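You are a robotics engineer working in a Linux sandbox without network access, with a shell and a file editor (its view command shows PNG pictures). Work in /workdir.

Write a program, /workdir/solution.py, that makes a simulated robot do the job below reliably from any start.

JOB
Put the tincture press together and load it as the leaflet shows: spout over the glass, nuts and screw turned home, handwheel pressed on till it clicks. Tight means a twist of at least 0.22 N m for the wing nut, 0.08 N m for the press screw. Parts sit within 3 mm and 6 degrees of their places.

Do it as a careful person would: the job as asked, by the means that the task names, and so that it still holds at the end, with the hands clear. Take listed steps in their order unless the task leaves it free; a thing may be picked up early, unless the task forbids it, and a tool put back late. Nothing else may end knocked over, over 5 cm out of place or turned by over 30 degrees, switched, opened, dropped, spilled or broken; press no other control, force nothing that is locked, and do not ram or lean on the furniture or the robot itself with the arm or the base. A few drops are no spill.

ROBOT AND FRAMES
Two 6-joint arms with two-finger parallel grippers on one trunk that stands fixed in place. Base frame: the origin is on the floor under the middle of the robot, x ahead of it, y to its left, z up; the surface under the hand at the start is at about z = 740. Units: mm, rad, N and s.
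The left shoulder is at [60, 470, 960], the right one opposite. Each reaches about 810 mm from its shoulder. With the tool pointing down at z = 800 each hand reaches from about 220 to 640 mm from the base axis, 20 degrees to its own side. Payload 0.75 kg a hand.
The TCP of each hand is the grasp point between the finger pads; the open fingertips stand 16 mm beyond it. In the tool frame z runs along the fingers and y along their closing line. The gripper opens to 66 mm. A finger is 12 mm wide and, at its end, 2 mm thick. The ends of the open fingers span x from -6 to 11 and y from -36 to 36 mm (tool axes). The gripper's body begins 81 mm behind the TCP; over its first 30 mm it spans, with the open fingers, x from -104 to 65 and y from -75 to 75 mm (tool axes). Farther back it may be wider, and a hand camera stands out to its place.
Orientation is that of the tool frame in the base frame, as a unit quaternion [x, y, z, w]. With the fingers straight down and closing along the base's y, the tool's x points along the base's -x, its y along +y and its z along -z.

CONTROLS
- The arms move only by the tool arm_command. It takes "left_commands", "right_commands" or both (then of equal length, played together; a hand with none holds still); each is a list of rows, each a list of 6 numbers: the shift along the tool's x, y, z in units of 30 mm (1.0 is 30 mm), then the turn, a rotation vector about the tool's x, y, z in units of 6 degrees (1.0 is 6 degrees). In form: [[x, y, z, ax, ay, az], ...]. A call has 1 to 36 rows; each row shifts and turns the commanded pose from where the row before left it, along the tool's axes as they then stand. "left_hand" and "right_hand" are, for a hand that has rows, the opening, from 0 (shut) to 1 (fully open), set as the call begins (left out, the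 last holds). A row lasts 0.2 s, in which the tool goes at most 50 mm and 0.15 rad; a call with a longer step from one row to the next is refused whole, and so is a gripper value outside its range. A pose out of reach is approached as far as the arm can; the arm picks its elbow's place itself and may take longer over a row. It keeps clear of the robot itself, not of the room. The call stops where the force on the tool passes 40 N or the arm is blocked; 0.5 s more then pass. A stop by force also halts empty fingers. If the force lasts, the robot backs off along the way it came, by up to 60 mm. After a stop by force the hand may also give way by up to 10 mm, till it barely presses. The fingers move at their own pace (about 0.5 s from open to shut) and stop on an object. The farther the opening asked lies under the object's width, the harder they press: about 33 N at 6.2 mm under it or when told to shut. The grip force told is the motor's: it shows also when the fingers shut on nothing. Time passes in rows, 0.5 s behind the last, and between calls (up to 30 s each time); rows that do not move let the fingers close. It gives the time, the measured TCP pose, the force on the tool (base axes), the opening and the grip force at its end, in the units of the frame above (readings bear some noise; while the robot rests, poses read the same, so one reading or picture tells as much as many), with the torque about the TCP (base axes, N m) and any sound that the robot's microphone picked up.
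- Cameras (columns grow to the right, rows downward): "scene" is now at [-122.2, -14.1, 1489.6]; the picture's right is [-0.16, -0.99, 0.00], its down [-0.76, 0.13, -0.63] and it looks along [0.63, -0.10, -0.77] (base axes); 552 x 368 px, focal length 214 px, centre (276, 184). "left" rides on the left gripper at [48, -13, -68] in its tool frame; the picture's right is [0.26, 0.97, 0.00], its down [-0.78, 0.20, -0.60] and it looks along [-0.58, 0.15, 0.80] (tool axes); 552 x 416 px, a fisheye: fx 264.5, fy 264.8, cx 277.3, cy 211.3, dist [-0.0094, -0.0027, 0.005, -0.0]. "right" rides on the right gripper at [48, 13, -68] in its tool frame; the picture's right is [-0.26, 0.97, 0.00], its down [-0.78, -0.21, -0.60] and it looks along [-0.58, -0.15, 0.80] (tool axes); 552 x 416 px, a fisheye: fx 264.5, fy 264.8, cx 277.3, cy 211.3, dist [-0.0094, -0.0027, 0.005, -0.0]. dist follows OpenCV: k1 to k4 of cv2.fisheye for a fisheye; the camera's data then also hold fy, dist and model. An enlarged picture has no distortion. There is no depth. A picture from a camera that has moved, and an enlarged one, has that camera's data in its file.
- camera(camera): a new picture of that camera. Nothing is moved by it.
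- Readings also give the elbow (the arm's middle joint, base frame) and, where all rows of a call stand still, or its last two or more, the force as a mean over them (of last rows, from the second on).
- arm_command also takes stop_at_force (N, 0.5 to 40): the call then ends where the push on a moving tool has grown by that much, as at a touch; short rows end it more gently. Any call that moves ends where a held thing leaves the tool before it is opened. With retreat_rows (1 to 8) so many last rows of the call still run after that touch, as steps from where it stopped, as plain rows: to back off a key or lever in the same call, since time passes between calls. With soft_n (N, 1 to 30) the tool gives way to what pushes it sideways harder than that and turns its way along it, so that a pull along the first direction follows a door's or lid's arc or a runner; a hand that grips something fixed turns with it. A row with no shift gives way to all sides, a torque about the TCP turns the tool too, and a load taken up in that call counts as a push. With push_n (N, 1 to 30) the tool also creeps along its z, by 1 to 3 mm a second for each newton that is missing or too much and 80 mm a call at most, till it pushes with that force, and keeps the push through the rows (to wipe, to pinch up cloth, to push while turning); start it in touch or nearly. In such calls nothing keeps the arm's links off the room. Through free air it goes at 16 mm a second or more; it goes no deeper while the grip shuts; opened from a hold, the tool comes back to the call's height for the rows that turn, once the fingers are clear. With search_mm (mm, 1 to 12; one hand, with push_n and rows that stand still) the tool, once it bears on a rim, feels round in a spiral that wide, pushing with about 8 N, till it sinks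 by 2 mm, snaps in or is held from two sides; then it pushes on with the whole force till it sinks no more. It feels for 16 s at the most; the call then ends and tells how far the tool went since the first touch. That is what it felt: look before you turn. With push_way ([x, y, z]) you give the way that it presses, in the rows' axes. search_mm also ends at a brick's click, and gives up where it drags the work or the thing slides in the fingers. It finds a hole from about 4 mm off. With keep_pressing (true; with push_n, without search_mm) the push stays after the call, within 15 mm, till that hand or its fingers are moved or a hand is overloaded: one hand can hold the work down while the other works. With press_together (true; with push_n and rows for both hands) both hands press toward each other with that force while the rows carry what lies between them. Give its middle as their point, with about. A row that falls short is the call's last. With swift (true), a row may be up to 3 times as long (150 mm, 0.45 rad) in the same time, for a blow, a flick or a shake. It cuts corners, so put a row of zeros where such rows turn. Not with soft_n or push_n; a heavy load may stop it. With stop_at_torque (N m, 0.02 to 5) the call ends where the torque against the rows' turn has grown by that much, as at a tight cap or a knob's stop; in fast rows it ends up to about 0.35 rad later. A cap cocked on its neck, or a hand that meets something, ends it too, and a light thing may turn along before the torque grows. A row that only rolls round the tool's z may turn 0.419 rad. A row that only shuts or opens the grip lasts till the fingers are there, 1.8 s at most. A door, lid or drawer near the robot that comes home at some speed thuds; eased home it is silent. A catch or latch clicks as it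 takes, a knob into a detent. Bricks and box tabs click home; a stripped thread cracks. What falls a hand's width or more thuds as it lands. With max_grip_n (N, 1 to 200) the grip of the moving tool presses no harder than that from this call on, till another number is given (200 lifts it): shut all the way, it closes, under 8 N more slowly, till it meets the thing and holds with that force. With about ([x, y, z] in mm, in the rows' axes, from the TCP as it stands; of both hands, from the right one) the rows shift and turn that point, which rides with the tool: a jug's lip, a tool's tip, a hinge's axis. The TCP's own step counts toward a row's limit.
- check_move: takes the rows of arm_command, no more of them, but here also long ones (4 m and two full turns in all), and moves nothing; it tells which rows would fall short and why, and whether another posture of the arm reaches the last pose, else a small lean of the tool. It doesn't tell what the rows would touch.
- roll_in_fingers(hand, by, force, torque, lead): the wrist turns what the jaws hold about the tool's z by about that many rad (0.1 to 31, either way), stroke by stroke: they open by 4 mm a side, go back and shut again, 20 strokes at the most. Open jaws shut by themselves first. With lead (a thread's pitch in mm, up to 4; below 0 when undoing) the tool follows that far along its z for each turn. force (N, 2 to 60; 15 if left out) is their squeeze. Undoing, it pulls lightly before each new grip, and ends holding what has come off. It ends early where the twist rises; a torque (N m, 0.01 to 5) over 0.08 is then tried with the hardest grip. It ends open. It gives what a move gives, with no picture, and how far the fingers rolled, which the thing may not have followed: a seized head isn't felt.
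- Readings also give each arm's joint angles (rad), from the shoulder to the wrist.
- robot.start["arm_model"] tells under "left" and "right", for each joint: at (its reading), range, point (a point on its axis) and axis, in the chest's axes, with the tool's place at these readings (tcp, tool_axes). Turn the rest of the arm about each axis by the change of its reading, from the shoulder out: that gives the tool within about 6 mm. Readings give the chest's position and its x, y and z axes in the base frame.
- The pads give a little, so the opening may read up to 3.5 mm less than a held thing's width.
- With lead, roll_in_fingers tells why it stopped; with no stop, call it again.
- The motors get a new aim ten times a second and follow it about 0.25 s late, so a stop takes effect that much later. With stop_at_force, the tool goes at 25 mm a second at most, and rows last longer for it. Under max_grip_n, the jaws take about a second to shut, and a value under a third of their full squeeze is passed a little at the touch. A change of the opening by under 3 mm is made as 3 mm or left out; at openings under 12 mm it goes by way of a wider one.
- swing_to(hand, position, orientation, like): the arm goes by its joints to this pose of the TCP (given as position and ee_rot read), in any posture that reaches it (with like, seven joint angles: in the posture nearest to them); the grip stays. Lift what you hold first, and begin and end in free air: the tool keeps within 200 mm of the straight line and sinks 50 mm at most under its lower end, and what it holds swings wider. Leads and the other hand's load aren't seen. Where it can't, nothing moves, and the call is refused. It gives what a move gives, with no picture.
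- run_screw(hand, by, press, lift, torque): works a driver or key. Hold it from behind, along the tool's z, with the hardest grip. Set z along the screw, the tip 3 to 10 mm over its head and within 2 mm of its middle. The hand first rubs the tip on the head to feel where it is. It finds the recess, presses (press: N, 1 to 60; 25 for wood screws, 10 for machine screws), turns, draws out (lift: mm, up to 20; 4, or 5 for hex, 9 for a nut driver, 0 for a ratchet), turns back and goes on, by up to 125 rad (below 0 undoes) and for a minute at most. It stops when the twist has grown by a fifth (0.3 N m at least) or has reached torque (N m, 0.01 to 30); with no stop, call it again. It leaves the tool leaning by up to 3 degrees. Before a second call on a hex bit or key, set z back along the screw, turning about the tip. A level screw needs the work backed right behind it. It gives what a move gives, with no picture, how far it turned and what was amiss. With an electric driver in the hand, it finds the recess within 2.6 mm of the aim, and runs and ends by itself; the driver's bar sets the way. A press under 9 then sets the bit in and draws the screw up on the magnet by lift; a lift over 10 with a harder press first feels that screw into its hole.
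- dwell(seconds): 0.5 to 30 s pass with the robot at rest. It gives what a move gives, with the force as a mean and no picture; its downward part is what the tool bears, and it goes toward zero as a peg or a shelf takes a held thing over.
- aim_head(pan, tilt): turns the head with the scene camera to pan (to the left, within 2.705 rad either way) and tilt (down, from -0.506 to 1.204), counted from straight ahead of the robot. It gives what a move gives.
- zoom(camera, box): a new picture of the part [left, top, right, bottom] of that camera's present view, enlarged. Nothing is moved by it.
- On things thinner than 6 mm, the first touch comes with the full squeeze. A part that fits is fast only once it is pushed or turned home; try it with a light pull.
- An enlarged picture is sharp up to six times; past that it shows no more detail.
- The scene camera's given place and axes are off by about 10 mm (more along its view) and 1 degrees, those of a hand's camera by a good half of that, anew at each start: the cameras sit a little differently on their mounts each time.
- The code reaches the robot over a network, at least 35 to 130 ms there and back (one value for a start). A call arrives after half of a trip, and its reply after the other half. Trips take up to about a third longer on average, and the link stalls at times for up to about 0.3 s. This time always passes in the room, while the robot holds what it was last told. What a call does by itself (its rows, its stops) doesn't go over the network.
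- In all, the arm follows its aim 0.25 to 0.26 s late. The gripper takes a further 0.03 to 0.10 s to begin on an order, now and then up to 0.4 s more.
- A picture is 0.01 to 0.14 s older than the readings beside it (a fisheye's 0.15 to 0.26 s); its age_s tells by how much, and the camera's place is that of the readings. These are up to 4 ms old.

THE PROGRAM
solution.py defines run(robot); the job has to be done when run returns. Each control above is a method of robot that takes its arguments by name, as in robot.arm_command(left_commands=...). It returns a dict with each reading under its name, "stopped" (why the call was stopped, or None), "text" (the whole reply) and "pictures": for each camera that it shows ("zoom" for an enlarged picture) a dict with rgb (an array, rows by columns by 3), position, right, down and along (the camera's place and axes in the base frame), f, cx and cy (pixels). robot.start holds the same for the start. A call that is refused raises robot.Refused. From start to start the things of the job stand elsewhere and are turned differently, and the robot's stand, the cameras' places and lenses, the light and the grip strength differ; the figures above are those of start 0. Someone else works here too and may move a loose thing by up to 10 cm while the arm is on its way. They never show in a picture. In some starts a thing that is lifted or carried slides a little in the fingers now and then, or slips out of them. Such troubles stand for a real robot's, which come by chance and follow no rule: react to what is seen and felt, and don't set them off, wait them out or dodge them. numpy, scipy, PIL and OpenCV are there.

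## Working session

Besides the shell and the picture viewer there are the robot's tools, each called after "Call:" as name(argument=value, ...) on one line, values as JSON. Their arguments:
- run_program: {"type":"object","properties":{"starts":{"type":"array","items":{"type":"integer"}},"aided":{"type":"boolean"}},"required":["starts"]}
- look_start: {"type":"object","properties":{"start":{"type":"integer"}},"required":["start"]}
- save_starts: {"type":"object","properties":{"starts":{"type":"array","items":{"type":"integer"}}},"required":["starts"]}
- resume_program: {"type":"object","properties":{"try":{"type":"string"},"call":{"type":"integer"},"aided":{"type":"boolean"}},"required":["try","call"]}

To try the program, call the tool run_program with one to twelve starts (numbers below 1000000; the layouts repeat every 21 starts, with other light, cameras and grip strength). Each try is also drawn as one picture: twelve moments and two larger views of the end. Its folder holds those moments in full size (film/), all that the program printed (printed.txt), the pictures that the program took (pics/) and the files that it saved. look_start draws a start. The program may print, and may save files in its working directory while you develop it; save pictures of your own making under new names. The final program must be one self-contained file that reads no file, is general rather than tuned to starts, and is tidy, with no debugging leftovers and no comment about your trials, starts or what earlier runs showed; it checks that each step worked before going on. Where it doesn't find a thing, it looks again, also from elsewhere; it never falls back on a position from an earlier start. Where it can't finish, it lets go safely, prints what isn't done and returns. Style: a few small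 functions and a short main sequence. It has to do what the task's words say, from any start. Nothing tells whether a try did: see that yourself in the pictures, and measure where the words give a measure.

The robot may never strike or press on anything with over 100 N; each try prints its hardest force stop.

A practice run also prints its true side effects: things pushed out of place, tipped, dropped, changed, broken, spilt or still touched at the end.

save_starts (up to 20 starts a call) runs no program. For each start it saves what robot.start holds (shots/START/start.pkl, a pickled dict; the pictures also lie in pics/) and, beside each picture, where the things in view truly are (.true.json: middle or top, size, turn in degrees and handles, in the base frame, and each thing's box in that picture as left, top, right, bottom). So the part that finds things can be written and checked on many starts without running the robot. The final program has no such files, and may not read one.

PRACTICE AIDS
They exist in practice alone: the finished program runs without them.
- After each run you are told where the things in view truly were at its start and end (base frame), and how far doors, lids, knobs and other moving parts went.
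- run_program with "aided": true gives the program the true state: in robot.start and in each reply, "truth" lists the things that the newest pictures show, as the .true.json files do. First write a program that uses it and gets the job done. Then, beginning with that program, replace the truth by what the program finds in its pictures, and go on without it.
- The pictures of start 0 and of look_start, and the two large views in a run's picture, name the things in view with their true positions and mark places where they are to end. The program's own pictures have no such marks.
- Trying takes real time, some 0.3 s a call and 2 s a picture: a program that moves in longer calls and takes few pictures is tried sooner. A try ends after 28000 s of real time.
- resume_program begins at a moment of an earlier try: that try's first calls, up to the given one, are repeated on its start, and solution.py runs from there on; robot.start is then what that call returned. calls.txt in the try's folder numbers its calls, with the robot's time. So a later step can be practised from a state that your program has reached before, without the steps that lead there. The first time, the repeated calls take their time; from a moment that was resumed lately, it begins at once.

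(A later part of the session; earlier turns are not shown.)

```bash
cd /workdir/src; cat 4_shapes.py 6_room.py
```

```text
# ---------------------------------------------------------------- shapes

def circle(r, z, x=0, y=0, n=48):
    return np.c_[x + r * np.cos(around(n)), y + r * np.sin(around(n)), np.full(n, z)]


def rectangle(x0, x1, y0, y1, z):
    return np.array([(x0, y0, z), (x1, y0, z), (x1, y1, z), (x0, y1, z)], float)


def prism(outline, other_z):
    return np.vstack([outline, outline * [1, 1, 0] + [0, 0, other_z]])


def cylinder(r, z0, z1, x=0, y=0):
    return prism(circle(r, z0, x, y, 20), z1)


def upright(r, z0, z1):
    return r, (0, 0, z0), (0, 0, z1)


def edge(corners, closed=True, far_side=False):
    """Rows of point, direction and a flag for edges that only show where they face away from the eye."""
    corners = np.array(corners, float)
    corners = np.vstack([corners, corners[:1]]) if closed else corners
    marks = np.r_[0, np.cumsum(norm(np.diff(corners, axis=0), axis=1))]
    count = int(2.6 * np.sqrt(marks[-1])) + 1
    wanted = (np.arange(count) + 0.5) / count * marks[-1]
    points = resample(corners, marks, wanted)
    along = resample(corners, marks, wanted + 0.01) - points
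    return np.c_[points, along / norm(along, axis=1)[:, None], np.full(count, far_side)]


class Solid:
    """A convex body, with a convex hollow if it has one."""

    def __init__(self, corners, hollow=None):
        self.corners, self.hollow = np.array(corners, float), None if hollow is None else Solid(hollow)
        self.faces = np.unique(ConvexHull(self.corners).equations.round(4), axis=0)

    def span(self, points, eye, grow):
        """The stretch of each line from a point (0) to the eye (1) that lies inside."""
        room = grow - self.faces[:, 3] - points @ self.faces[:, :3].T
        rate = (eye - points) @ self.faces[:, :3].T + 1e-9
        return (np.where(rate < 0, room / rate, 0).max(1).clip(0, None),
                np.where(rate > 0, room / rate, 1).min(1).clip(None, 1))

    def hides(self, points, eye, grow=-0.4):
        enter, leave = self.span(points, eye, grow)
        if self.hollow is None:
            return enter < leave
        first, last = self.hollow.span(points, eye, -grow)
        return (enter < leave) & ((first > enter) | (last < leave))


def tube(outer, inner, z0, z1, y=0):
    return Solid(cylinder(outer, z0, z1, 0, y), cylinder(inner + 0.2, z0 - 1, z1 + 1, 0, y))


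@dataclass(eq=False)
class Grasp:
    tool: np.ndarray    # the tool's pose in the part's frame
    width: float
    opening: float
    firm: bool = True   # fit to mount the part with, not just to shift it on the table
    squeeze: float = 200
    risk: float = 0     # a cost for holding the part so
    toll: float = 0.01  # and one for each mm that it is carried so


def grasps(y, z, yaws, floor, width, opening, tilts=(0, 0.2, 0.4, 0.6, 0.8), frame=np.eye(4), **kind):
    """Grasps at a point y from the axis, turned round the axis and tilted, with the fingertips above a floor."""
    yaw, tilt = mesh(yaws, np.unique(np.r_[tilts, np.negative(tilts)]))
    depth = np.minimum((z - floor - 6 * abs(np.sin(tilt))) / np.cos(tilt), 12)
    tools = frame @ pose(z=z, yaw=yaw) @ pose(y=y, pitch=PI + tilt) @ pose(x=-3.5, z=depth - FINGERTIP)
    return [Grasp(tool, width, opening, **kind) for tool in tools]


@dataclass(eq=False)
class Shape:
    """What a part looks like and how it is held. Its origin is the middle of its underside."""
    name: str
    colour: str
    face: float                                     # the height over the table at which that colour shows
    solids: list
    edges: list
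    rounds: list = field(default_factory=list)      # the radius and the two ends of each cylinder
    grasps: list = field(default_factory=list)
    turns: int = 0                                  # its symmetry about z; 0 for a round part
    spin: float = 0                                 # how far it may have turned about z unnoticed
    rests: tuple = (np.eye(4),)                     # the poses that it can lie in
    leans: tuple = ()                               # others that it can be let go in
    support: float = 0.55                           # the share of its edges that a good picture shows
    fallen: "Shape" = None                          # how it lies and is held once it has toppled

    def __post_init__(self):
        self.edges = np.vstack(self.edges)
        self.corners = np.vstack([solid.corners for solid in self.solids])
        self.cloud = np.vstack([self.corners, self.edges[:, :3]])
        self.height = self.corners[:, 2].max()
        self.radius = norm(place(self.rests[0], self.corners)[:, :2], axis=1).max()

    def middle(self, T):
        """The upright frame at the middle of the shape at T."""
        return pose(*place(T, np.array([[0, 0, self.height / 2]]))[0], heading(T))

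    def yaws(self, step):
        """The turns about z that look different."""
        return np.arange(0, 2 * PI / self.turns - 1e-6, step) if self.turns else np.zeros(1)

    def outline(self, eye):
        """The points and directions of the edges that an eye in the shape's frame sees."""
        rows = [self.edges]
        for r, *ends in self.rounds:
            axis = unit(np.subtract(*ends))
            side = np.cross(axis, eye - ends[0])
            share = min(r / norm(side), 1)
            for sign in (-1, 1):
                rows.append(edge(ends + r * (sign * np.sqrt(1 - share**2) * unit(side)
                                             + share * unit(np.cross(side, axis))), False))
        rows = np.vstack(rows)
        faces_eye = np.sum((eye - rows[:, :3]) * np.cross(rows[:, 3:6], [0, 0, 1]), 1) > 0
        rows = rows[~(faces_eye & (rows[:, 6] > 0))]
        rows = rows[~self.hides(rows[:, :3], eye)]
        return rows[:, :3], rows[:, 3:6]

    def hides(self, points, eye, grow=-0.4):
        return np.any([solid.hides(points, eye, grow) for solid in self.solids], 0) & (self.colour != "clear")


def rim_edges(outer, inner, z0, z1, y):
    return [edge(circle(outer, z0, 0, y)), edge(circle(outer, z1, 0, y), far_side=True),
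            edge(circle(inner, z0, 0, y)), edge(circle(inner, z1, 0, y)[::-1], far_side=True)]


AXIS_Y, GLASS_Y, POSTS = 26.8, -57.6, (-75, 75)
ABOUT_FACE = pose(0, 2 * AXIS_Y, 0, PI)     # the base turned so shows the same block and posts
BLOCK = rectangle(-93.8, 93.8, -30, 83.4, 53.9)
WING = np.array([(8.5, 0, 2.1), (12, 0, 4.2), (20, 0, 12), (20, 0, 21), (14, 0, 22), (7, 0, 11)])
WINGS = [WING * [side, 1, 1] for side in (-1, 1)]
LYING, TIPPED = (pose(z=8.5 * np.cos(dip), roll=PI / 2 + dip) @ pose(z=-11) for dip in (0, 0.55))
ROLLED = LYING @ pose(yaw=[0, -0.31, 0.31])     # a lying nut rolls on its hub until a wing meets the table
SPOKE = np.array([(11, -6, 19), (23, -8, 19), (29, -4.5, 19), (29, 4.5, 19), (23, 8, 19), (11, 6, 19)], float)
SPOKES = place(pose(yaw=around(4)), SPOKE)
HEXAGON = place(pose(yaw=PI / 6), circle(12.7, 102, n=6))
ANY_WAY = around(24)

BASE = Shape(
    "base", "blue", 54, turns=1, support=0.45,
    solids=[Solid(prism(BLOCK, 6)), Solid(prism(rectangle(-100, 100, -86, 86, 6), 0))]
    + [Solid(cylinder(r, 55, top, x, AXIS_Y)) for x in POSTS for r, top in ((7, 175), (4, 209))]
    + [tube(55.3, 50.5, 55, 59, y=AXIS_Y), tube(25.5, 21.7, 7, 10.5, y=GLASS_Y)],
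    edges=[edge(BLOCK), edge(BLOCK * [1, 1, 0] + [0, 0, 8.5]), edge(rectangle(-100, 100, -86, 86, 6))]
    + [edge([corner, corner * [1, 1, 0] + [0, 0, 8]], False) for corner in BLOCK]
    + rim_edges(55.3, 50.5, 55.5, 59.3, AXIS_Y) + rim_edges(25.5, 21.8, 7.4, 10.8, GLASS_Y)
    + [edge(circle(r, z, x, AXIS_Y)) for x in POSTS for r, z in ((7, 55), (7, 175), (3, 209))],
    rounds=[(r, (x, AXIS_Y, z0), (x, AXIS_Y, z1)) for x in POSTS for r, z0, z1 in ((7, 55, 175), (4, 175, 207))],
    grasps=[grasp for x in POSTS
            for grasp in grasps(0, 135, ANY_WAY, 60, 14, 60, (0.5, 0.65, 0.8), frame=pose(x, AXIS_Y))])
GLASS = Shape(
    "glass", "clear", 26,
    solids=[Solid(cylinder(21, 0, 44))],
    edges=[edge(circle(r, z)) for r, z in ((21, 44), (17.7, 44), (21, 0.5))]
    + [edge(circle(21, z)[::-1], far_side=True) for z in (38.4, 40.6)], rounds=[upright(21, 2, 42)],
    grasps=grasps(0, 33, ANY_WAY, 23, 42, 62))
PAN = Shape(
    "pan", "bright", 10, turns=1, spin=0.08,
    solids=[Solid(cylinder(50, 0, 3)), tube(50, 46.2, 3, 18), Solid(cylinder(3.7, 3, 13)),
            Solid(place(pose(0, -50, 8.8, roll=PI / 2), cylinder(2.7, 0, 36)))],
    edges=[edge(circle(50, 18)), edge(circle(46.2, 18)), edge(circle(2.6, 13)),
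           edge(place(pose(0, -45.9, 8.8, roll=PI / 2), circle(2.5, 0)))],
    rounds=[(2.7, (0, -52, 8.8), (0, -79, 8.8))],
    grasps=grasps(48, 13, ANY_WAY[np.cos(ANY_WAY) > -0.85], 6.5, 4, 24)
    + grasps(-48, 13, ANY_WAY[np.cos(ANY_WAY) < 0.85], 6.5, 4, 24))
DISC = Shape(
    "disc", "bright", 10,
    solids=[tube(29, 4.2, 0, 10)],
    edges=[edge(circle(29, 8.8)), edge(circle(29, 0)), edge(circle(4.4, 10))],
    grasps=grasps(0, 7, ANY_WAY, 2, 58, 66))
SLEEVE = Shape(
    "sleeve", "bright", 65,
    solids=[tube(33, 29.5, 0, 65)],
    edges=[edge(circle(33, 65)), edge(circle(29.5, 63.8))], rounds=[upright(33, 2, 63)],
    grasps=[grasp for y in (-31.3, 31.3) for grasp in grasps(y, 57, ANY_WAY, 45, 3.5, 22, (0, 0.25, 0.5))])
BUNDLE = Shape(
    "bundle", "herb", 36, support=0.45,
    solids=[Solid(cylinder(26, 0, 40))],
    edges=[edge(circle(24.5, 40))], rounds=[upright(26.5, 8, 32)],
    grasps=grasps(0, 32, ANY_WAY, 24, 53, 66, squeeze=5))
PLATE = Shape(
    "plate", "dark", 10,
    solids=[Solid(cylinder(29, 0, 7.7)), Solid(cylinder(12, 7, 34))],
    edges=[edge(circle(29, 7.7)), edge(circle(29, 0.3)), edge(circle(12, 34)), edge(circle(9, 34))],
    rounds=[upright(12, 8, 33)],
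    grasps=grasps(0, 27, ANY_WAY, 17, 24, 46))
BAR = Shape(
    "crossbar", "green", 16, turns=2, spin=0.05,
    solids=[Solid(prism(rectangle(-92, 92, -15, 15, 16), 0)), Solid(cylinder(12, 16, 22))],
    edges=[edge(rectangle(-92, 92, -15, 15, 16)), edge(rectangle(-92, 92, -15, 15, 0)),
           edge(circle(12, 22)), edge(circle(7.3, 22)), edge(circle(12, 16))]
    + [edge(circle(r, z, x)) for x in POSTS for r, z in ((5.5, 16), (4.5, 15))],
    grasps=grasps(0, 10, around(2), 3, 30, 54))
ON_BACK, ON_SIDE = pose(z=22, roll=PI), pose(z=15, roll=PI / 2) @ pose(z=-11)
BAR.fallen = replace(
    BAR, rests=(ON_BACK, ON_SIDE), leans=(np.eye(4), *pose(z=92, pitch=[-PI / 2, PI / 2]) @ pose(z=-8)),
    grasps=BAR.grasps + grasps(0, 16, around(2), 7, 30, 54, frame=inv(ON_BACK), firm=False)
    + grasps(0, 15, around(2), 3, 22, 46, frame=inv(ON_SIDE), firm=False))
FRAME = Shape(
    "base with crossbar", "blue", 54, support=0.45, rounds=BASE.rounds,
    solids=BASE.solids + [Solid(solid.corners + [0, AXIS_Y, 175]) for solid in BAR.solids],
    edges=[BASE.edges[abs(BASE.edges[:, 2] - 57.5) > 2.2], BAR.edges + [0, AXIS_Y, 175, 0, 0, 0, 0]])
NUT = Shape(
    "wing nut", "bright", 9, turns=2, spin=0.18, support=0.45, rests=(np.eye(4), LYING, TIPPED),
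    leans=(*ROLLED[1:], *(pose(z=8.5 * abs(np.sin(roll)), roll=roll) for roll in (-0.55, -0.4, -0.2, 0.2, 0.4, 0.55))),
    solids=[Solid(cylinder(8.5, 0, 11))] + [Solid(np.vstack([w + [0, 1.75, 0], w - [0, 1.75, 0]])) for w in WINGS],
    edges=[edge(circle(r, z)) for r in (8.5, 5.1) for z in (0, 11.1)]
    + [edge(w[k:k + 2] + [0, y, 0], False) for w in WINGS for y in (-1.75, 1.75) for k in range(5)],
    rounds=[upright(8.45, 0, 11)],
    grasps=grasps(0, 16, around(2) + PI / 2, 7, 40, 56, (0, 0.2, 0.4, 0.6))
    + grasps(0, 7, around(2), 1.5, 17, 40, (0, 0.4, 0.7), firm=False)
    + grasps(0, 8.5, around(2), 2, 13, 36, (0, 0.3, 0.55, 0.8), inv(LYING) @ pose(y=5.5), firm=False)
    + [grasp for rest in (*ROLLED, TIPPED) for grasp in grasps(
        0, 8.5, around(2) + PI / 2, 0, 40, 54, (0.2, 0.45, 0.65, 0.85), inv(rest) @ pose(y=-5),
        firm=False, squeeze=6, toll=0.09)])
SCREW = Shape(
    "press screw", "bright", 110, turns=2, spin=0.2,
    solids=[Solid(prism(HEXAGON, 86)), Solid(prism(rectangle(-4, 4, -4, 4, 110), 102)),
            Solid(cylinder(5.8, 40.5, 86)), Solid(cylinder(4.5, 0, 41))],
    edges=[edge(HEXAGON), edge(HEXAGON - [0, 0, 16]), edge(rectangle(-4, 4, -4, 4, 109)),
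           edge(rectangle(-4, 4, -4, 4, 102)), edge(circle(5.8, 40.5)), edge(circle(4.5, 3))]
    + [edge([corner, corner - [0, 0, 16]], False) for corner in HEXAGON],
    rounds=[upright(5.8, 41, 85), upright(4.5, 4, 40)],
    grasps=grasps(0, 96, around(6) + PI / 2, 87, 22, 44))
for end_on in SCREW.grasps:
    end_on.risk = 12 * (end_on.tool[2, 0] > 0.3)    # the camera then looks along the screw and cannot tell its lean
PRONE = pose(31, 0, 11, pitch=PI / 2 - 0.075) @ pose(z=-86, yaw=around(6))
SCREW.fallen = replace(
    SCREW, face=10, support=0.45, rests=(PRONE[0],), leans=(*PRONE[1:],),
    grasps=grasps(0, 94, around(6), 87, 24, 44, (0.6, 0.8, 1.0))
    + [grasp for rest in PRONE
       for grasp in grasps(0, 11, around(2), 2, 24, 44, frame=inv(rest) @ pose(39), firm=False)])
WHEEL = Shape(
    "handwheel", "red", 18, turns=4, spin=0.12,
    solids=[Solid(cylinder(11, 0, 20))] + [Solid(prism(spoke, 9)) for spoke in SPOKES],
    edges=[edge(circle(10, 20)), edge(circle(11, 0))]
    + [edge(spoke - [0, 0, 1], False, True) for spoke in SPOKES]
    + [edge(spoke - [0, 0, 10], False) for spoke in SPOKES],
    grasps=grasps(0, 14, around(4), 7, 58, 66))
HOLDER = Shape(
    "holder", "pine", 40, turns=4, spin=0.08,
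    solids=[Solid(prism(rectangle(-30, 30, -30, 30, 40), 0))],
    edges=[edge(rectangle(-30, 30, -30, 30, 40)), edge(rectangle(-30, 30, -30, 30, 0))]
    + [edge([corner, corner - [0, 0, 40]], False) for corner in rectangle(-30, 30, -30, 30, 40)])

FINGER = np.array([(x, y, z) for z, xs, ys in ((15.7, (-0.7, 9.5), (0, 1.5)), (-41, (-22, 26), (4, 22)),
                                               (-48, (-26, 30), (4, 28)), (-71, (-20, 24), (5, 29)))
                   for x in xs for y in ys], float)
FINGERS = [Solid(FINGER * [1, side, 1]) for side in (-1, 1)]
FINGER_LINE = np.array([(-12.7, 2.7, -18.3), (-0.7, 0, 15.7), (9.5, 0, 15.4), (9.5, 1.2, 15.4), (19.1, 12, -23.3)])
OPEN_FINGERS = Shape(
    "fingers", "dark", 0, solids=[Solid(cylinder(1, 0, 1))],
    edges=[edge((FINGER_LINE[k:k + 2] + [0, WIDEST / 2, 0]) * [1, side, 1], False)
           for k in (0, 1, 3) for side in (-1, 1)])


# ---------------------------------------------------------------- room to move

CELL, MAP_CORNER, MAP_SIZE = 2.0, np.array([-60, -840]), np.array([420, 840])
MAP_X, MAP_Y = np.indices(MAP_SIZE) * CELL + MAP_CORNER[:, None, None]
MARGINS = np.array([0, 2, 4, 6, 10, 14, 20, 30])
CROWDING = np.array([np.inf, 150, 30, 16, 9, 5, 2.5, 1, 0])      # the cost of keeping just so many margins


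def cells(points):
    index = np.clip((points[..., :2] - MAP_CORNER) / CELL + 0.5, 0, MAP_SIZE - 1).astype(np.int32)
    return index[..., 0], index[..., 1]


def footprint(points):
    hull = cv2.convexHull(np.ascontiguousarray(np.transpose(cells(points)[::-1])))
    return cv2.fillConvexPoly(np.zeros(MAP_SIZE, np.uint8), hull, 1) > 0


def covered(solid, T):
    cover = footprint(place(T, solid.corners))
    return cover & ~footprint(place(T, solid.hollow.corners)) if solid.hollow and lean(T) < 0.3 else cover


def widen(image, radius):
    size = 2 * int(radius / CELL) + 1
    return cv2.dilate(image, cv2.getStructuringElement(cv2.MORPH_ELLIPSE, (size, size)))


def depth_inside(mask):
    return cv2.distanceTransform(np.uint8(mask), cv2.DIST_L2, 5) * CELL


def lattice(xs, ys, zs, spacing=11):
    """Points all over the two z faces of a box."""
    return np.transpose(mesh(*(np.linspace(a, b, int((b - a) / spacing) + 2) for a, b in (xs, ys)), zs))


FINGER_POINTS = np.vstack([lattice((-2 - 0.35 * back, 10 + 0.3 * back), (0, 2 + 0.33 * back), [FINGERTIP - back])
                           for back in (0, 8, 18, 30, 44, 60)])
HAND_POINTS = np.vstack([lattice((-38, 30), (-77, 77), (-75, -102)), lattice((42, 66), (-28, 28), (-73, -95)),
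                         lattice((-116, -45), (-25, 25), (-100, -142)),
                         lattice((-35, 35), (-35, 35), (-150, -220), 24)])
FOREARM_POINTS = np.vstack([circle(42, z, n=8) for z in range(60, 320, 25)])


class Terrain:
    """The heights of what stands on the table, and of what may stand beyond the stretch that the parts lie on."""

    def __init__(self, things, beyond):
        from_shoulder = np.hypot(MAP_X - 60, abs(MAP_Y) - 470)
        height = TABLE + np.select([from_shoulder < 75, from_shoulder < 115, MAP_X < 180], [270, 110, 95], -4)
        height = height.astype(np.float32)
        for shape, T in things:
            for solid in shape.solids:
                cover = covered(solid, T)
                height[cover] = np.maximum(height[cover], place(T, solid.corners)[:, 2].max())
        self.levels = np.stack([widen(height, margin) for margin in MARGINS], -1).astype(np.int16)
        self.unknown = TABLE + np.select([beyond < 70, abs(MAP_Y) > 585, MAP_X > 260], [-8, 900, 275], -8)
        self.free = depth_inside((beyond < 20) & (height < TABLE))

    def crowding(self, arm, q, opening, load=np.zeros((0, 3)), drop=0):
        """For each set of joint angles, a cost that grows as the arm and its load come near to things."""
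        costs, opening = [np.zeros(0)], np.broadcast_to(opening, len(q))
        for first in range(0, len(q), 300):
            some = slice(first, first + 300)
            tools, fingers = arm.forward(q[some]), FINGER_POINTS + opening[some, None, None] * [0, 0.5, 0]
            body = np.hstack([place(tools, HAND_POINTS), place(arm.elbow(q[some]), FOREARM_POINTS)]) - [0, 0, 6]
            points = np.hstack([body, place(tools, fingers), place(tools, fingers * [1, -1, 1]), place(tools, load)])
            spots, z = cells(points), points[..., 2] - drop
            kept = np.all(z[..., None] > self.levels[spots] - 0.5, 1).sum(1)
            costs.append(CROWDING[kept] + 0.5 * np.sum(z < self.unknown[spots], 1))
        return np.concatenate(costs)

    def route(self, arm, goal, load=np.zeros((0, 3))):
        """Joint angles that lift the tool, swing it over what is in the way and lower it onto the goal."""
        ends, best = (arm.planned, goal), (np.inf, None)
        lowest = max(T[2, 3] for T in ends)
        for level in np.arange(lowest, max(TABLE + 480, lowest + 1), 20):
            up, down = (arm.inverse(pose(z=np.linspace(0, level - T[2, 3], 12)) @ T) for T in ends)
            up, down = arm.within_limits(up, arm.plan), arm.within_limits(down, down[0])
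            across = np.linspace(up[-1], down[-1], int(abs(up[-1] - down[-1]).max() / 0.04) + 2)
            cost = (min(self.crowding(arm, across, arm.gap, load, 18).max(), 200) + 0.06 * (level - TABLE)
                    + 0.3 * min(self.crowding(arm, np.vstack([up[2:], down[2:]]), arm.gap, load).max(), 200))
            if cost < best[0]:
                best = cost, np.vstack([up, across, down[::-1]])
            if best[0] < 0.06 * (level + 20 - TABLE):
                break
        return best[1]
```

```bash
cd /workdir/src; cat 9r_clearing.py 9z_main.py
```

```text
# ---------------------------------------------------------------- making room

def ease(bench, shape, T, terrain):
    """The cost of the easiest grasp of a shape at T."""
    return min(efforts(arm, shape.grasps, T[None], terrain).min() for arm in bench.arms)


def outlook(bench, part, press, places=None):
    """The cost of taking a part, from where it lies or from each of the places, straight to the press at a pose."""
    before = bench.parts[:bench.parts.index(part)]
    things = [(BASE, press)] + [(other.shape, press @ other.seat) for other in before]
    things += [(other.shape, other.pose) for other in (bench.holder, bench.screw) if other not in before + [part]]
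    terrain, firm = Terrain(things, bench.beyond), [grasp for grasp in part.shape.grasps if grasp.firm]
    starts, goals = part.pose[None] if places is None else places, press @ pose(z=part.drop) @ part.seats
    costs = np.min([efforts(arm, firm, starts, terrain) + efforts(arm, firm, goals, terrain).min(0)
                    for arm in bench.arms], (0, 2))
    return costs[0] if places is None else costs


def drag(bench, arm, part, grasp, shift, safe=lambda ahead: True):
    """Slide a part over the table. The arm gives under the load, so its aim leads by what it has fallen behind."""
    approach(bench, arm, part, grasp)
    arm.grip(0)
    note("post", arm.gap)
    start, way = arm.tool[:2, 3], unit(shift)
    for _ in range(int(norm(shift) / 20) + 6):
        gone = (arm.tool[:2, 3] - start) @ way
        ahead = start + way * min(gone + 24, norm(shift)) - arm.tool[:2, 3]
        note("pull", gone.round(), "off", np.cross([*way, 0], [*(arm.tool[:2, 3] - start), 0])[2].round(), (arm.tool - arm.planned)[:3, 3], arm.force)
        if not safe(ahead) or gone > norm(shift) - 4 or arm.stopped:
            break
        arm.glide(pose(*ahead) @ arm.planned, 8)
    note("slid", gone.round(), "of", norm(shift).round(), arm.gap, arm.force, (arm.tool - arm.planned)[:3, 3], arm.reply["stopped"])
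    arm.stalls += bool(arm.stopped)
    release(arm, grasp.opening)


def set_aside(bench, part, keep_off, press, staying=np.inf):
    """Move a part, if that can be done and pays, to a free place from which it will be easy to take to the press."""
    room = Terrain(bench.things(part) + keep_off, bench.beyond).free - 8
    spots = free_spots(part.shape, room, 30000 // len(part.shape.grasps))
    spots = spots[lean(spots) < 1]
    if len(spots):
        later = np.minimum(outlook(bench, part, press, pose(*spots[:, :2, 3].T, TABLE, heading(spots))), 100)
        better = later + RELAY < staying
        with suppress(OutOfReach):
            if better.any():
                set_down(bench, fetch(bench, part, spots[better], False, later[better], staying + 40))


def shift_holder(bench, part, keep_off):
    """Draw the holder aside by its screw, no farther than it may end from its place, to let a hand get at a part."""
    holder, screw = bench.holder, bench.screw
    others = bench.things(part, holder, screw)
    room = Terrain(bench.things(holder, screw) + keep_off, bench.beyond).free

    def cost(move):
        beside = [(HOLDER, move @ holder.pose), (SCREW, move @ screw.pose)]
        return (ease(bench, part.shape, part.pose, Terrain(others + beside, bench.beyond))
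                + ease(bench, SCREW, move @ screw.pose, Terrain(others + beside[:1], bench.beyond))
                + 10 * max(8 - room[cells(place(move @ holder.pose, HOLDER.cloud))].min(), 0))

    far, way = mesh((20, 36), around(12))
    move = min(pose(*-bench.holder_shift) @ pose(far * np.cos(way), far * np.sin(way)), key=cost)
    note("plan holder", move[:2, 3], cost(move), cost(np.eye(4)))
    if cost(move) < cost(np.eye(4)) - 10:
        arm, grasp, end, _ = plan_carry(bench, screw, [move @ screw.pose], True)
        drag(bench, arm, screw, grasp, move[:2, 3])
        bench.put(screw, end)
        bench.holder_shift += move[:2, 3]
        bench.put(holder, move @ holder.pose)
        locate(bench, arm, holder)
        locate(bench, arm, screw)


def draw_near(bench, bar):
    """Slide and turn the crossbar by its bushing, which is too low to carry it by, till a hand can take it across."""
    terrain, pinches = bench.terrain(bar), grasps(0, 24, ANY_WAY, 16.3, 24, 40, (0.2, 0.35, 0.5, 0.65))
    far, way, turn = mesh((0, 20, 45, 80, 120), around(16), (0, -0.25, 0.25, -0.5, 0.5, -0.75, 0.75))
    moves = np.array([far * np.cos(way), far * np.sin(way), 0 * far, turn])
    paths = bar.pose @ pose(*moves[..., None] * np.linspace(0, 1, 5))
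    room = Terrain(bench.things(bar), bench.beyond - 55).free[cells(place(paths, BAR.cloud))].min(-1)
    later = np.min([efforts(arm, BAR.grasps, paths[:, -1], terrain) for arm in bench.arms], (0, 2))
    later = np.where(room.min(1) >= min(room[0, 0], 10), later + far / 20 + 8 * abs(turn), np.inf)
    best = np.r_[0, np.argsort(later)[:80]]
    stages = paths[best].swapaxes(0, 1)
    costs = np.max([[efforts(arm, pinches, stage, terrain) for arm in bench.arms] for stage in stages], 0)
    costs = costs / 2 + later[best, None]
    a, n, g = np.unravel_index(costs.argmin(), costs.shape)
    arm, end = bench.arms[a], paths[best[n], -1]
    note("plan draw", arm.name, bar.pose[:2, 3], end[:2, 3], "turn %.2f cost %.0f later %.0f now %.0f" % (turn[best[n]], costs.min(), later[best[n]], later[0]))
    if costs.min() < later[0]:
        approach(bench, arm, bar, pinches[g])
        arm.grip(0)
        arm.glide(pose(z=2) @ end @ pinches[g].tool, 6)
        bench.put(bar, end)
        release(arm, pinches[g].opening)
        locate(bench, arm, bar)


def empty_pan(bench, pan, keep_off, press):
    """Take out whatever has come to lie in the pan."""
    for other in bench.parts:
        if other is not pan and norm((other.pose - pan.pose)[:2, 3]) < 46:
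            other.pose = pose(z=pan.pose[2, 3] + 3 - other.corners[:, 2].min()) @ other.pose
            set_aside(bench, other, keep_off, press)


def make_room(bench, part, keep_off, press):
    """Move the one thing, if there is one, that keeps the hands from a part; the crossbar may just lie too far."""
    def without(other=None):
        gone = (other, bench.holder) if other is bench.screw and part is not other else (other,)
        return ease(bench, part.shape, part.pose, bench.terrain(part, *gone))

    if part.shape is PAN and not part.mounted:
        empty_pan(bench, part, keep_off, press)
    if without() > 30 and not part.mounted:
        blocker = min((other for other in bench.parts if not other.mounted), key=without)
        if without(blocker) < without() - 12 and blocker is bench.screw:
            shift_holder(bench, part, keep_off)
        elif without(blocker) < without() - 12:
            set_aside(bench, blocker, keep_off + [(FRAME, part.shape.middle(part.pose))], press)
        if part.shape is BAR and without() > 40:
            draw_near(bench, part)


# ---------------------------------------------------------------- the job

TRIES = 10
SETBACKS = (Setback, ValueError)    # a search that is left with nothing to choose from raises the second


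def mount(bench, part):
    """Put one part on the press and make it fast, from whatever state it is in."""
    if part is bench.wheel and not part.mounted:
        read_square(bench)
        for arm in bench.arms:
            arm.heard_snap = False
    slack = part.drop + 3 if part.pitch or part is bench.wheel else 0
    if not seated(bench, part, slack):
        put_on(bench, part)
        if not seated(bench, part, slack):
            raise Setback(f"the {part.shape.name} did not go into its place")
    part.mounted = True
    checkpoint(bench, part.shape.name + " on")
    if part.pitch:
        turn_home(bench, part)
    if part is bench.wheel:
        press_home(bench, part)
    if slack and not seated(bench, part):
        raise Setback(f"the {part.shape.name} is not home")
    part.pose = bench.base.pose @ pose(*part.seat[:3, 3], heading(inv(bench.base.pose) @ part.pose))


def free_hands(bench):
    """Put back what is still held, and lift the open fingers off whatever they are at."""
    for _ in range(3):
        if bench.hold and bench.hold.arm.gap > max(bench.hold.grasp.width - 15, 1.5):
            with suppress(*SETBACKS):
                put_aside(bench)
    if bench.hold:
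        hold, bench.hold = bench.hold, None
        hold.part.pose = pose(*(hold.pose - hold.origin)[:2, 3]) @ hold.origin
    for arm in bench.arms:
        if arm.tool[2, 3] < TABLE + 270:
            release(arm, arm.gap + 8, 50)
        arm.grip(WIDEST)


def persist(bench, step, *arguments):
    """Do a step; after a setback, free the hands, find what is lost and try again."""
    for attempt in range(TRIES):
        try:
            if attempt:
                free_hands(bench)
            if step is not survey:
                find_lost(bench)
            return step(bench, *arguments)
        except SETBACKS:
            note("SETBACK", __import__("sys").exc_info()[1], "" if isinstance(__import__("sys").exc_info()[1], Setback) else __import__("traceback").format_exc())
            bench.shun()
            if attempt == TRIES - 1:
                raise


def run(robot):
    bench = Bench(robot)
    to_mount = list(bench.parts)
    try:
        persist(bench, survey)
        checkpoint(bench, "surveyed")
        persist(bench, bring_base_near)
        while to_mount:
            checkpoint(bench, "step%d" % (13 - len(to_mount)))
            persist(bench, mount, to_mount[0])
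            to_mount.pop(0)
    except Exception as trouble:
        note(__import__("traceback").format_exc())
        print(f"Stopped: {trouble}. Not mounted:", ", ".join(part.shape.name for part in to_mount))
        with suppress(*SETBACKS):
            free_hands(bench)
    for arm in bench.arms:
        with suppress(*SETBACKS):
            bench.park(arm)
```

```bash
cd /workdir/src; cat 1_geometry.py 2_arm.py 3_camera.py 5_vision.py
```

```text
"""Assemble and load the tincture press with two camera-guided arms.

Lengths are in mm and angles in rad. Poses are 4 x 4 matrices, or stacks of them.
"""
from contextlib import suppress
from dataclasses import dataclass, field, replace
from functools import lru_cache

import cv2
import numpy as np
from numpy.linalg import inv, norm
from scipy.ndimage import gaussian_filter1d
from scipy.optimize import least_squares
from scipy.spatial import ConvexHull
from scipy.spatial.transform import Rotation

TABLE = 740.0
PI = np.pi
RANDOM = np.random.default_rng(0)


class Setback(Exception):
    """A step did not work; it may after another look."""


class OutOfReach(Setback):
    """No way was found to carry a part."""


# ---------------------------------------------------------------- geometry

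def pose(x=0, y=0, z=0, yaw=0, pitch=0, roll=0):
    """A shift followed by turns about z, y and x. Arrays give a stack of poses."""
    v = np.stack(np.broadcast_arrays(x, y, z, yaw, pitch, roll), -1).astype(float)
    T = np.zeros(v.shape[:-1] + (4, 4))
    turns = Rotation.from_euler("ZYX", v.reshape(-1, 6)[:, 3:]).as_matrix()
    T[..., :3, :3] = turns.reshape(v.shape[:-1] + (3, 3))
    T[..., :3, 3], T[..., 3, 3] = v[..., :3], 1
    return T


def twist(v):
    """The pose of a shift and a rotation vector."""
    v = np.asarray(v, float)
    T = np.zeros(v.shape[:-1] + (4, 4))
    T[..., :3, :3] = Rotation.from_rotvec(v[..., 3:]).as_matrix()
    T[..., :3, 3], T[..., 3, 3] = v[..., :3], 1
    return T


def untwist(T):
    return np.concatenate([T[..., :3, 3], Rotation.from_matrix(T[..., :3, :3]).as_rotvec()], -1)


def place(T, points):
    """Points of shape (n, 3), taken through one pose or a stack of them."""
    return points @ np.swapaxes(T[..., :3, :3], -1, -2) + T[..., None, :3, 3]


def unit(v):
    return v / norm(v)


def mesh(*axes):
    """Every combination of the values, as one flat array for each axis."""
    return [a.ravel() for a in np.meshgrid(*axes, indexing="ij")]


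def around(n):
    return np.arange(n) * 2 * PI / n


def heading(T):
    return np.arctan2(T[..., 1, 0], T[..., 0, 0])


def lean(T):
    return np.arccos(np.clip(T[..., 2, 2], -1, 1))


def apart(A, B):
    """How far two poses differ: their height counts half and their turn at a lever of 40 mm."""
    return norm(np.r_[(A - B)[:3, 3] * [1, 1, 0.5], untwist(inv(A) @ B)[3:] * 40])


# ---------------------------------------------------------------- arms

UPPER_ARM, CROOK, FOREARM, HAND, FINGERTIP, WIDEST = 305.86, 0.196, 300.0, 199.75, 16.0, 66.0
LOWEST_JOINTS = np.array([-2.2, -1.5, 0.5, -1.4, 0.4, -2.95])
HIGHEST_JOINTS = np.array([2.2, 1.21, 2.95, 1.4, 2.12, 2.95])


class Arm:
    """One arm with its camera. Joints and poses are true ones: the readings plus the calibration."""

    def __init__(self, robot, name):
        self.robot, self.name, self.side = robot, name, 1 if name == "right" else -1
        self.shoulder = np.array([60, -470 * self.side, 960.0])
        self.offsets, self.mount_error = np.zeros(6), np.zeros(6)
        self.sag, self.heard_snap, self.stalls, self.misses = np.zeros(6), False, 0, []
        self.take(robot.start)
        self.restart()
        self.lens = Lens(robot.start["pictures"][name])
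        self.mount = inv(self.forward(self.read)) @ self.lens.given

    def take(self, reply):
        self.read = np.array(reply[self.name + "_joint angles"])[[0, 1, 3, 4, 5, 6]]
        self.gap = reply[self.name + "_finger_gap"]
        self.force = np.array(reply[self.name + "_force"])
        self.torque = -np.array(reply[self.name + "_torque"]) @ self.forward(self.read)[:3, 2]
        self.heard_snap |= "snap" in reply["text"]
        self.stopped = reply.get("stopped") or ("out of reach" if "out of reach" in reply["text"] else None)
        self.reply = reply

    @property
    def joints(self):
        return self.read + self.offsets

    @property
    def tool(self):
        return self.forward(self.joints)

    @property
    def camera(self):
        """The camera's pose in the tool's frame."""
        return twist(self.mount_error) @ self.mount

    def elbow(self, q):
        return (pose(*self.shoulder, self.side * q[..., 0], q[..., 1] + CROOK)
                @ pose(z=UPPER_ARM, pitch=q[..., 2] - CROOK))

    def forward(self, q):
        return (self.elbow(q) @ pose(z=FOREARM, yaw=self.side * q[..., 3], pitch=q[..., 4])
                @ pose(z=HAND, yaw=self.side * q[..., 5]))

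    def inverse(self, T):
        wrist = T[..., :3, 3] - HAND * T[..., :3, 2] - self.shoulder
        far, waist = norm(wrist, axis=-1), np.arctan2(wrist[..., 1], wrist[..., 0])
        bend = np.arccos(np.clip((far**2 - UPPER_ARM**2 - FOREARM**2) / (2 * UPPER_ARM * FOREARM), -1, 0.962))
        upper = np.arccos(wrist[..., 2] / far) - np.arctan2(FOREARM * np.sin(bend), UPPER_ARM + FOREARM * np.cos(bend))
        M = np.swapaxes(pose(yaw=waist, pitch=upper + bend), -1, -2) @ T
        return np.stack([self.side * waist, upper - CROOK, bend + CROOK,
                         self.side * np.arctan2(M[..., 1, 2], M[..., 0, 2]), lean(M),
                         self.side * np.arctan2(M[..., 2, 1], -M[..., 2, 0])], -1)

    def allows(self, q, spare=0.0):
        """Whether the joints are in their ranges and the elbow does not stick out at the robot's side."""
        read = q - self.offsets
        reach = UPPER_ARM * np.sin(q[..., 1] + CROOK) + FOREARM * np.sin(q[..., 1] + q[..., 2])
        in_range = np.all((read > LOWEST_JOINTS + spare) & (read < HIGHEST_JOINTS - spare), -1)
        return in_range & (reach > 240 * np.sin(q[..., 0]))

    def misgivings(self, tools):
        """A cost for poses like those in which something went wrong before."""
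        return sum((20 * np.exp(-(norm((tools - T)[..., :3, 3], axis=-1) / 120) ** 2
                                - (norm((tools - T)[..., :3, :3], axis=(-1, -2)) / 0.6) ** 2) for T in self.misses), 0)

    def lag(self, q, way):
        """How far the readings rest from the aim after the joints came along the given way (+1 or -1)."""
        play = np.array([5.5, 4 + 11 * np.sin(max(q[1] + CROOK, 0)), 9, 4, 4, 4]) / 1000
        return self.sag + [0, 0.003 + play[1], 0.012, 0, 0, 0] - play * way

    def restart(self):
        """Go on from where the arm is, after a move that ended on its own terms."""
        self.plan, self.way = self.read, np.zeros(6)
        self.aim = self.read - self.lag(self.read, 0)

    def learn(self, share):
        """Take in where the soft joints came to rest. What sag cannot explain is an error in the aim as reckoned."""
        sag = self.sag + share * np.clip(self.read - self.plan, -0.03, 0.03)
        self.sag = np.clip(sag, -0.008, 0.008)
        self.aim = self.aim + sag - self.sag

    @property
    def planned(self):
        return self.forward(self.plan + self.offsets)

    def rows(self, path, step=15, turn=0.13, reversal=0.002):
        """Rows of [shift, turn] that lead gently through the joint angles and take up the joints' play."""
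        path, aims = np.vstack([self.plan, path - self.offsets]), [self.aim]
        for here, there in zip(path, path[1:]):
            self.way = np.clip(self.way + (there - here) / reversal, -1, 1)
            aims += [here - self.lag(here, self.way), there - self.lag(there, self.way)]
        aims = resample(np.array(aims), np.arange(len(aims)), np.linspace(0, len(aims) - 1, 8 * len(aims) - 7))
        moves = steps(self.forward(aims))
        cost = np.r_[0, np.cumsum(np.maximum(norm(moves[:, :3], axis=1) / step, norm(moves[:, 3:], axis=1) / turn))]
        ramp = np.arange(int(cost[-1] * 1.05) + 3)
        pace = np.minimum(np.minimum(ramp + 1, ramp[::-1] + 0.5), 2)
        aims = resample(aims, cost, np.r_[0, np.cumsum(pace)] / pace.sum() * cost[-1])
        self.plan, self.aim = path[-1], aims[-1]
        poses = self.forward(aims)
        poses[:, :3, 3] = poses[:, :3, 3].round(1)      # as the controller rounds each row
        return np.vstack([steps(poses), np.zeros(6)])

    def roll(self, angle, pace=0.4):
        """Rows that turn the last joint alone; clockwise, looking along the fingers, is positive."""
        count = int(abs(angle) / pace) + 1
        self.plan, self.aim = (q + [0, 0, 0, 0, 0, self.side * angle] for q in (self.plan, self.aim))
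        return np.vstack([np.tile([0, 0, 0, 0, 0, angle / count], (count, 1)), np.zeros(6)])

    def send(self, rows, opening=None, **options):
        """Play the rows; whether they ran to their end."""
        scaled = (rows / np.repeat([30, np.radians(6)], 3)).tolist()
        if opening is not None:
            options[self.name + "_hand"] = float(np.clip(opening / WIDEST, 0, 1))
        for first in range(0, len(scaled), 36):
            try:
                self.take(self.robot.arm_command(**{self.name + "_commands": scaled[first:first + 36]}, **options))
            except self.robot.Refused as refusal:
                self.restart()
                raise Setback(f"a move of the {self.name} arm was refused: {refusal}") from None
            if self.stopped or "push_n" in options:
                self.restart()
                return not self.stopped
        return True

    def fly(self, rows):
        """Play rows that are meant to meet nothing."""
        if not self.send(rows):
            raise Setback(f"the {self.name} arm was stopped: {self.stopped}")

    def glide(self, goal, step=15):
        """Go along a straight line, into touch if need be."""
        here = self.planned
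        move = untwist(inv(here) @ goal)
        count = int(max(norm(move[:3]) / 15, norm(move[3:]) / 0.15)) + 1
        path = self.inverse(here @ twist(np.outer(np.arange(1, count + 1) / count, move)))
        return self.send(self.rows(self.within_limits(path, self.plan), step, reversal=0.005))

    def within_limits(self, path, first):
        path = np.unwrap(np.vstack([first, path]), axis=0)[1:]
        return np.clip(path, LOWEST_JOINTS + self.offsets, HIGHEST_JOINTS + self.offsets)

    def settle(self, goal, within=1.0):
        """Come down to a pose in free air, each joint from one side, until the readings agree with it."""
        end, above = self.inverse(np.array([goal, pose(z=7) @ goal]))
        if not self.allows(end, -0.02) or abs(end - self.joints).max() > 1:
            raise Setback(f"the {self.name} arm is at the end of its reach")
        run_up = np.where(above > end, 1, -1) * np.clip(abs(above - end), 0.004, 0.06)
        for share in (0.8, 0.5, 0.3, 0):
            self.fly(np.vstack([self.rows(end + run_up), self.rows(end)]))
            if apart(self.tool, goal) < within:
                break
            self.learn(share)

    def push(self, force, **options):
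        """Press straight down with a force in N."""
        self.send(np.zeros((5, 6)), push_n=force, push_way=(-self.tool[2, :3]).tolist(), **options)

    def grip(self, opening, force=200):
        return self.send(np.zeros((3, 6)), opening, max_grip_n=force)

    def clasp(self):
        """Meet a part slowly and only then squeeze it: a jolt would shake the loose parts on the press aside."""
        self.grip(0, 5)
        self.grip(0)

    def clear(self, lens, X, gap):
        """Which points of the camera's frame are in a picture and not behind a finger."""
        seen = lens.shows(lens.project(X)) & (X[:, 2] > 0.55 * norm(X, axis=1))
        for side, finger in zip((-1, 1), FINGERS):
            to_finger = pose(y=-side * gap / 2) @ self.camera
            seen &= ~finger.hides(place(to_finger, X), to_finger[:3, 3], 1.0)
        return seen

    def look(self, shape=None, T=None):
        """A picture from the hand's camera, enlarged on a shape at T if that is small enough."""
        X = place(inv(self.tool @ self.camera) @ T, shape.cloud) if shape else np.zeros((0, 3))
        pixels = self.lens.project(X[self.clear(self.lens, X, self.gap)])
        half = max(np.ptp(pixels, axis=0).max() / 2 + 28, 50) if len(pixels) else np.inf
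        if half > 150:
            return View(self, self.robot.camera(camera=self.name)["pictures"][self.name])
        middle = np.clip((pixels.min(0) + pixels.max(0)) / 2, half, self.lens.size - half)
        box = np.r_[middle - half, middle + half].tolist()
        return View(self, self.robot.zoom(camera=self.name, box=box)["pictures"]["zoom"])


def steps(poses):
    return untwist(inv(poses[:-1]) @ poses[1:])


def resample(path, marks, wanted):
    return np.stack([np.interp(wanted, marks, column) for column in path.T], -1)


# ---------------------------------------------------------------- cameras

class Lens:
    """The projection of one picture, fisheye or not, and the camera's pose as the robot gives it."""

    def __init__(self, picture):
        self.focal = np.array([picture["f"], picture.get("fy", picture["f"])])
        self.centre = np.array([picture["cx"], picture["cy"]]) - 0.5
        self.size = np.array(picture["rgb"].shape[1::-1])
        self.bulge = picture["dist"] if picture.get("model") == "fisheye" else None
        axes = Rotation.from_matrix(np.transpose([picture[k] for k in ("right", "down", "along")]))
        self.given = twist(np.r_[picture["position"], axes.as_rotvec()])

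    def project(self, X):
        if self.bulge is None:
            return self.centre + self.focal * X[..., :2] / np.maximum(X[..., 2:], 1e-3)
        off = np.hypot(X[..., :1], X[..., 1:2]) + 1e-9
        angle = np.minimum(np.arctan2(off, X[..., 2:]), 1.6)
        return self.centre + self.focal * X[..., :2] * angle * np.polyval([*self.bulge[::-1], 1], angle**2) / off

    def shows(self, pixels, margin=3):
        return np.all((pixels >= margin) & (pixels < self.size - 1 - margin), -1)


# ---------------------------------------------------------------- seeing

class View(Lens):
    """One picture from a hand camera."""

    def __init__(self, arm, picture):
        super().__init__(picture)
        self.arm, self.read, self.gap = arm, arm.read, arm.gap
        self.in_tool = inv(arm.forward(self.read)) @ self.given
        self.pixels = picture["rgb"]

    @property
    def rgb(self):
        return np.float32(self.pixels) / 255

    def pose_for(self, offsets, mount_error):
        return self.arm.forward(self.read + offsets) @ twist(mount_error) @ self.in_tool

    @property
    def pose(self):
        return self.pose_for(self.arm.offsets, self.arm.mount_error)

    @property
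    def tool(self):
        return self.pose @ inv(self.arm.camera)

    def outline(self, shape, T, others=()):
        """Visible edge points of a shape at T, in its own frame, with their pixels and normals."""
        to_camera = inv(self.pose) @ T
        eye = inv(to_camera)[:3, 3]
        points, along = shape.outline(eye)
        seen = self.arm.clear(self, place(to_camera, points), self.gap) | (shape is OPEN_FINGERS)
        for other, at in others:
            to_other = inv(at) @ T
            seen &= ~other.hides(place(to_other, points), place(to_other, eye[None])[0], 0.2)
        points, along = points[seen], along[seen]
        pixels = self.project(place(to_camera, points))
        run = self.project(place(to_camera, points + 0.1 * along)) - pixels
        return points, pixels, run[:, ::-1] * [1, -1] / (norm(run, axis=1)[:, None] + 1e-9)

    def scale(self, T):
        return self.focal[0] / norm(T[:3, 3] - self.pose[:3, 3])

    @lru_cache(3)
    def smooth(self, size):
        return cv2.GaussianBlur(np.sqrt(self.rgb + 0.01), (0, 0), 0.7 * size)

    @lru_cache(1)
    def edge_strengths(self):
        """For eight directions, how strong an edge lies at each pixel."""
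        dx, dy = (cv2.Scharr(self.smooth(1), cv2.CV_32F, *d) / 32 for d in ((1, 0), (0, 1)))
        xx, xy, yy = (np.einsum("ijk,ijk->ij", a, b) for a, b in ((dx, dx), (dx, dy), (dy, dy)))
        strength = 255 * np.clip(np.sqrt(xx + yy) * 20 - 0.2, 0, 1)
        return [np.uint8(strength * ((c * c * xx + 2 * c * s * xy + s * s * yy) / (xx + yy + 1e-9)) ** 4)
                for c, s in np.float32(circle(1, 0, n=16)[:8, :2])]

    @lru_cache(6)
    def edge_maps(self, spread):
        """The same within `spread` pixels."""
        near = (cv2.dilate(strength, np.ones((spread | 1, spread | 1))) for strength in self.edge_strengths())
        return np.array([np.pad(cv2.GaussianBlur(image, (0, 0), spread / 2)[1:-1, 1:-1], 1) for image in near])

    def edge_merit(self, shape, T, moves, blur, others):
        """For each of the poses T @ moves, how much of the shape's outline the picture shows."""
        points, _, normals = (a[::2] for a in self.outline(shape, T, others))
        maps = self.edge_maps(2 ** int(np.log2(np.clip(blur * self.scale(T), 1, 32)) + 0.5))
        pixels = self.project(place(inv(self.pose) @ T @ moves, points))
        u, v = np.moveaxis(np.clip(pixels + 0.5, 0, self.size - 1).astype(int), -1, 0)
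        direction = np.round(np.arctan2(normals[:, 1], normals[:, 0]) * 8 / PI).astype(int) % 8
        return maps[direction, v, u].sum(1, dtype=float)

    def nearest_edges(self, pixels, normals, window):
        """The distance along each normal to the likeliest edge within the window, and whether there is one."""
        size = 2 ** int(np.log2(max(window / 3, 1)))
        offs = np.arange(-window - size, window + size + 0.01, size / 2)
        across = normals[:, None, ::-1] * [1, -1]
        line = pixels[:, None] + offs[:, None] * normals[:, None]
        colours = sum(sample(self.smooth(size), line + k * size * across) for k in (-1.5, 0, 1.5)) / 3
        slope = norm(gaussian_filter1d(colours, 1.0, axis=1, order=1, mode="nearest"), axis=2) * 1.15
        before, peak, after = slope[:, :-2], slope[:, 1:-1], slope[:, 2:]
        merit = ((peak >= before) & (peak > after)) * np.minimum(peak, 0.06) * np.exp(-1.4 * (offs[1:-1] / window) ** 2)
        best = np.arange(len(pixels)), merit.argmax(1)
        shift = (before[best] - after[best]) / (before[best] - 2 * peak[best] + after[best] - 1e-9)
        return offs[1:-1][best[1]] + size / 4 * np.clip(shift, -1, 1), (merit[best] > 0) & (peak[best] > 0.011)


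def sample(image, pixels):
    return cv2.remap(image, pixels.astype(np.float32), None, cv2.INTER_LINEAR, borderMode=cv2.BORDER_REPLICATE)


def search(view, shape, T, modes, others):
    """The mix of the modes (rows of small moves) that best lays the shape on the picture's edges."""
    trials = np.vstack([np.zeros(len(modes)), RANDOM.normal(size=(4000, len(modes)))])
    for blur in np.geomspace(max(abs(modes[:3, :3]).max() / 2.5, 1), 0.6, 7):
        moves = twist(trials @ modes)
        merit = view.edge_merit(shape, T @ moves[0], inv(moves[0]) @ moves, blur, others)
        best = trials[np.argsort(-merit * np.exp(-0.005 * np.sum(trials**2, 1)))[:30]]
        scatter = RANDOM.multivariate_normal(np.zeros(len(modes)), 0.3 * np.cov(best.T), 1200)
        trials = np.vstack([best, np.tile(best, (40, 1)) + scatter])
    return best[0]


def refine(view, shape, T, modes, mix, others, windows):
    """Draw the outline onto the nearest edges, within ever smaller windows."""
    for window in windows:
        points, pixels, normals = view.outline(shape, T @ twist(mix @ modes), others)
        if len(points) < 8:
            return T, 0.0
        reach = max(window * view.scale(T), 2)
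        offs, found = view.nearest_edges(pixels, normals, reach)
        moved = view.project(place(inv(view.pose) @ T @ twist((mix + 1e-3 * np.eye(len(mix))) @ modes), points))
        rates = np.sum((moved - pixels) * normals, -1) / 1e-3
        weights = found / (1 + (offs / (0.4 * reach)) ** 2) ** 2 / (0.7 * reach) ** 2
        mix = mix + np.linalg.solve(np.eye(len(mix)) + rates * weights @ rates.T, rates @ (weights * offs) - mix)
    return T @ twist(mix @ modes), np.sum(found & (abs(offs) < 0.5 * reach)) / max(len(points), 25)


def fit(view, shape, T, doubt, others=(), axes=None, windows=(2, 1.5, 1, 0.6, 0.6)):
    """The pose of a shape that is expected within `doubt` of T, along and about the axes of a frame.

    Gives the pose and the share of the visible edges that were found there.
    """
    axes = inv(T) @ (shape.middle(T) if axes is None else axes)
    modes = np.vstack([untwist(axes @ twist(1e-3 * np.diag(doubt)) @ inv(axes)) / 1e-3, [0, 0, 0, 0, 0, shape.spin]])
    mixes = np.zeros(len(modes)), search(view, shape, T, modes, others)
    return max((refine(view, shape, T, modes, mix, others, windows) for mix in mixes), key=lambda found: found[1])


def calibrate(arms, sightings, bases):
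    """Find the joint offsets, camera mounts and base poses that explain where the cameras saw the base.

    A sighting is a view, the base's pose in its camera's frame and that pose's number in `bases`.
    """
    def misses(x):
        frames = pose(x[24::3], x[25::3], TABLE, x[26::3]) @ pose(0, AXIS_Y, 100)
        out = []
        for arm, values in zip(arms, x[:24].reshape(2, 12)):
            out.append(values / np.repeat([0.015, 0.04, 6, 0.006], 3))
            out.append((twist(values[6:]) @ arm.mount @ arm.fingers_seen)[:3, 3] / 0.3)
            own = [(v.read, v.in_tool @ seen @ pose(0, AXIS_Y, 100), n) for v, seen, n in sightings if v.arm is arm]
            if own:
                read, seen, number = map(np.array, zip(*own))
                found = arm.forward(read + values[:6]) @ twist(values[6:]) @ seen
                out.append((untwist(inv(frames[number]) @ found) / np.repeat([0.7, 0.0025], 3)).ravel())
        return np.concatenate(out)

    start = np.concatenate([np.r_[arm.offsets, arm.mount_error] for arm in arms]
                           + [(*T[:2, 3], heading(T)) for T in bases])
    x = least_squares(misses, start, loss="soft_l1", f_scale=2, x_scale="jac", ftol=1e-5).x
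    for arm, values in zip(arms, x[:24].reshape(2, 12)):
        arm.offsets, arm.mount_error = values[:6], values[6:]
    bases[:] = pose(x[24::3], x[25::3], TABLE, x[26::3])
```

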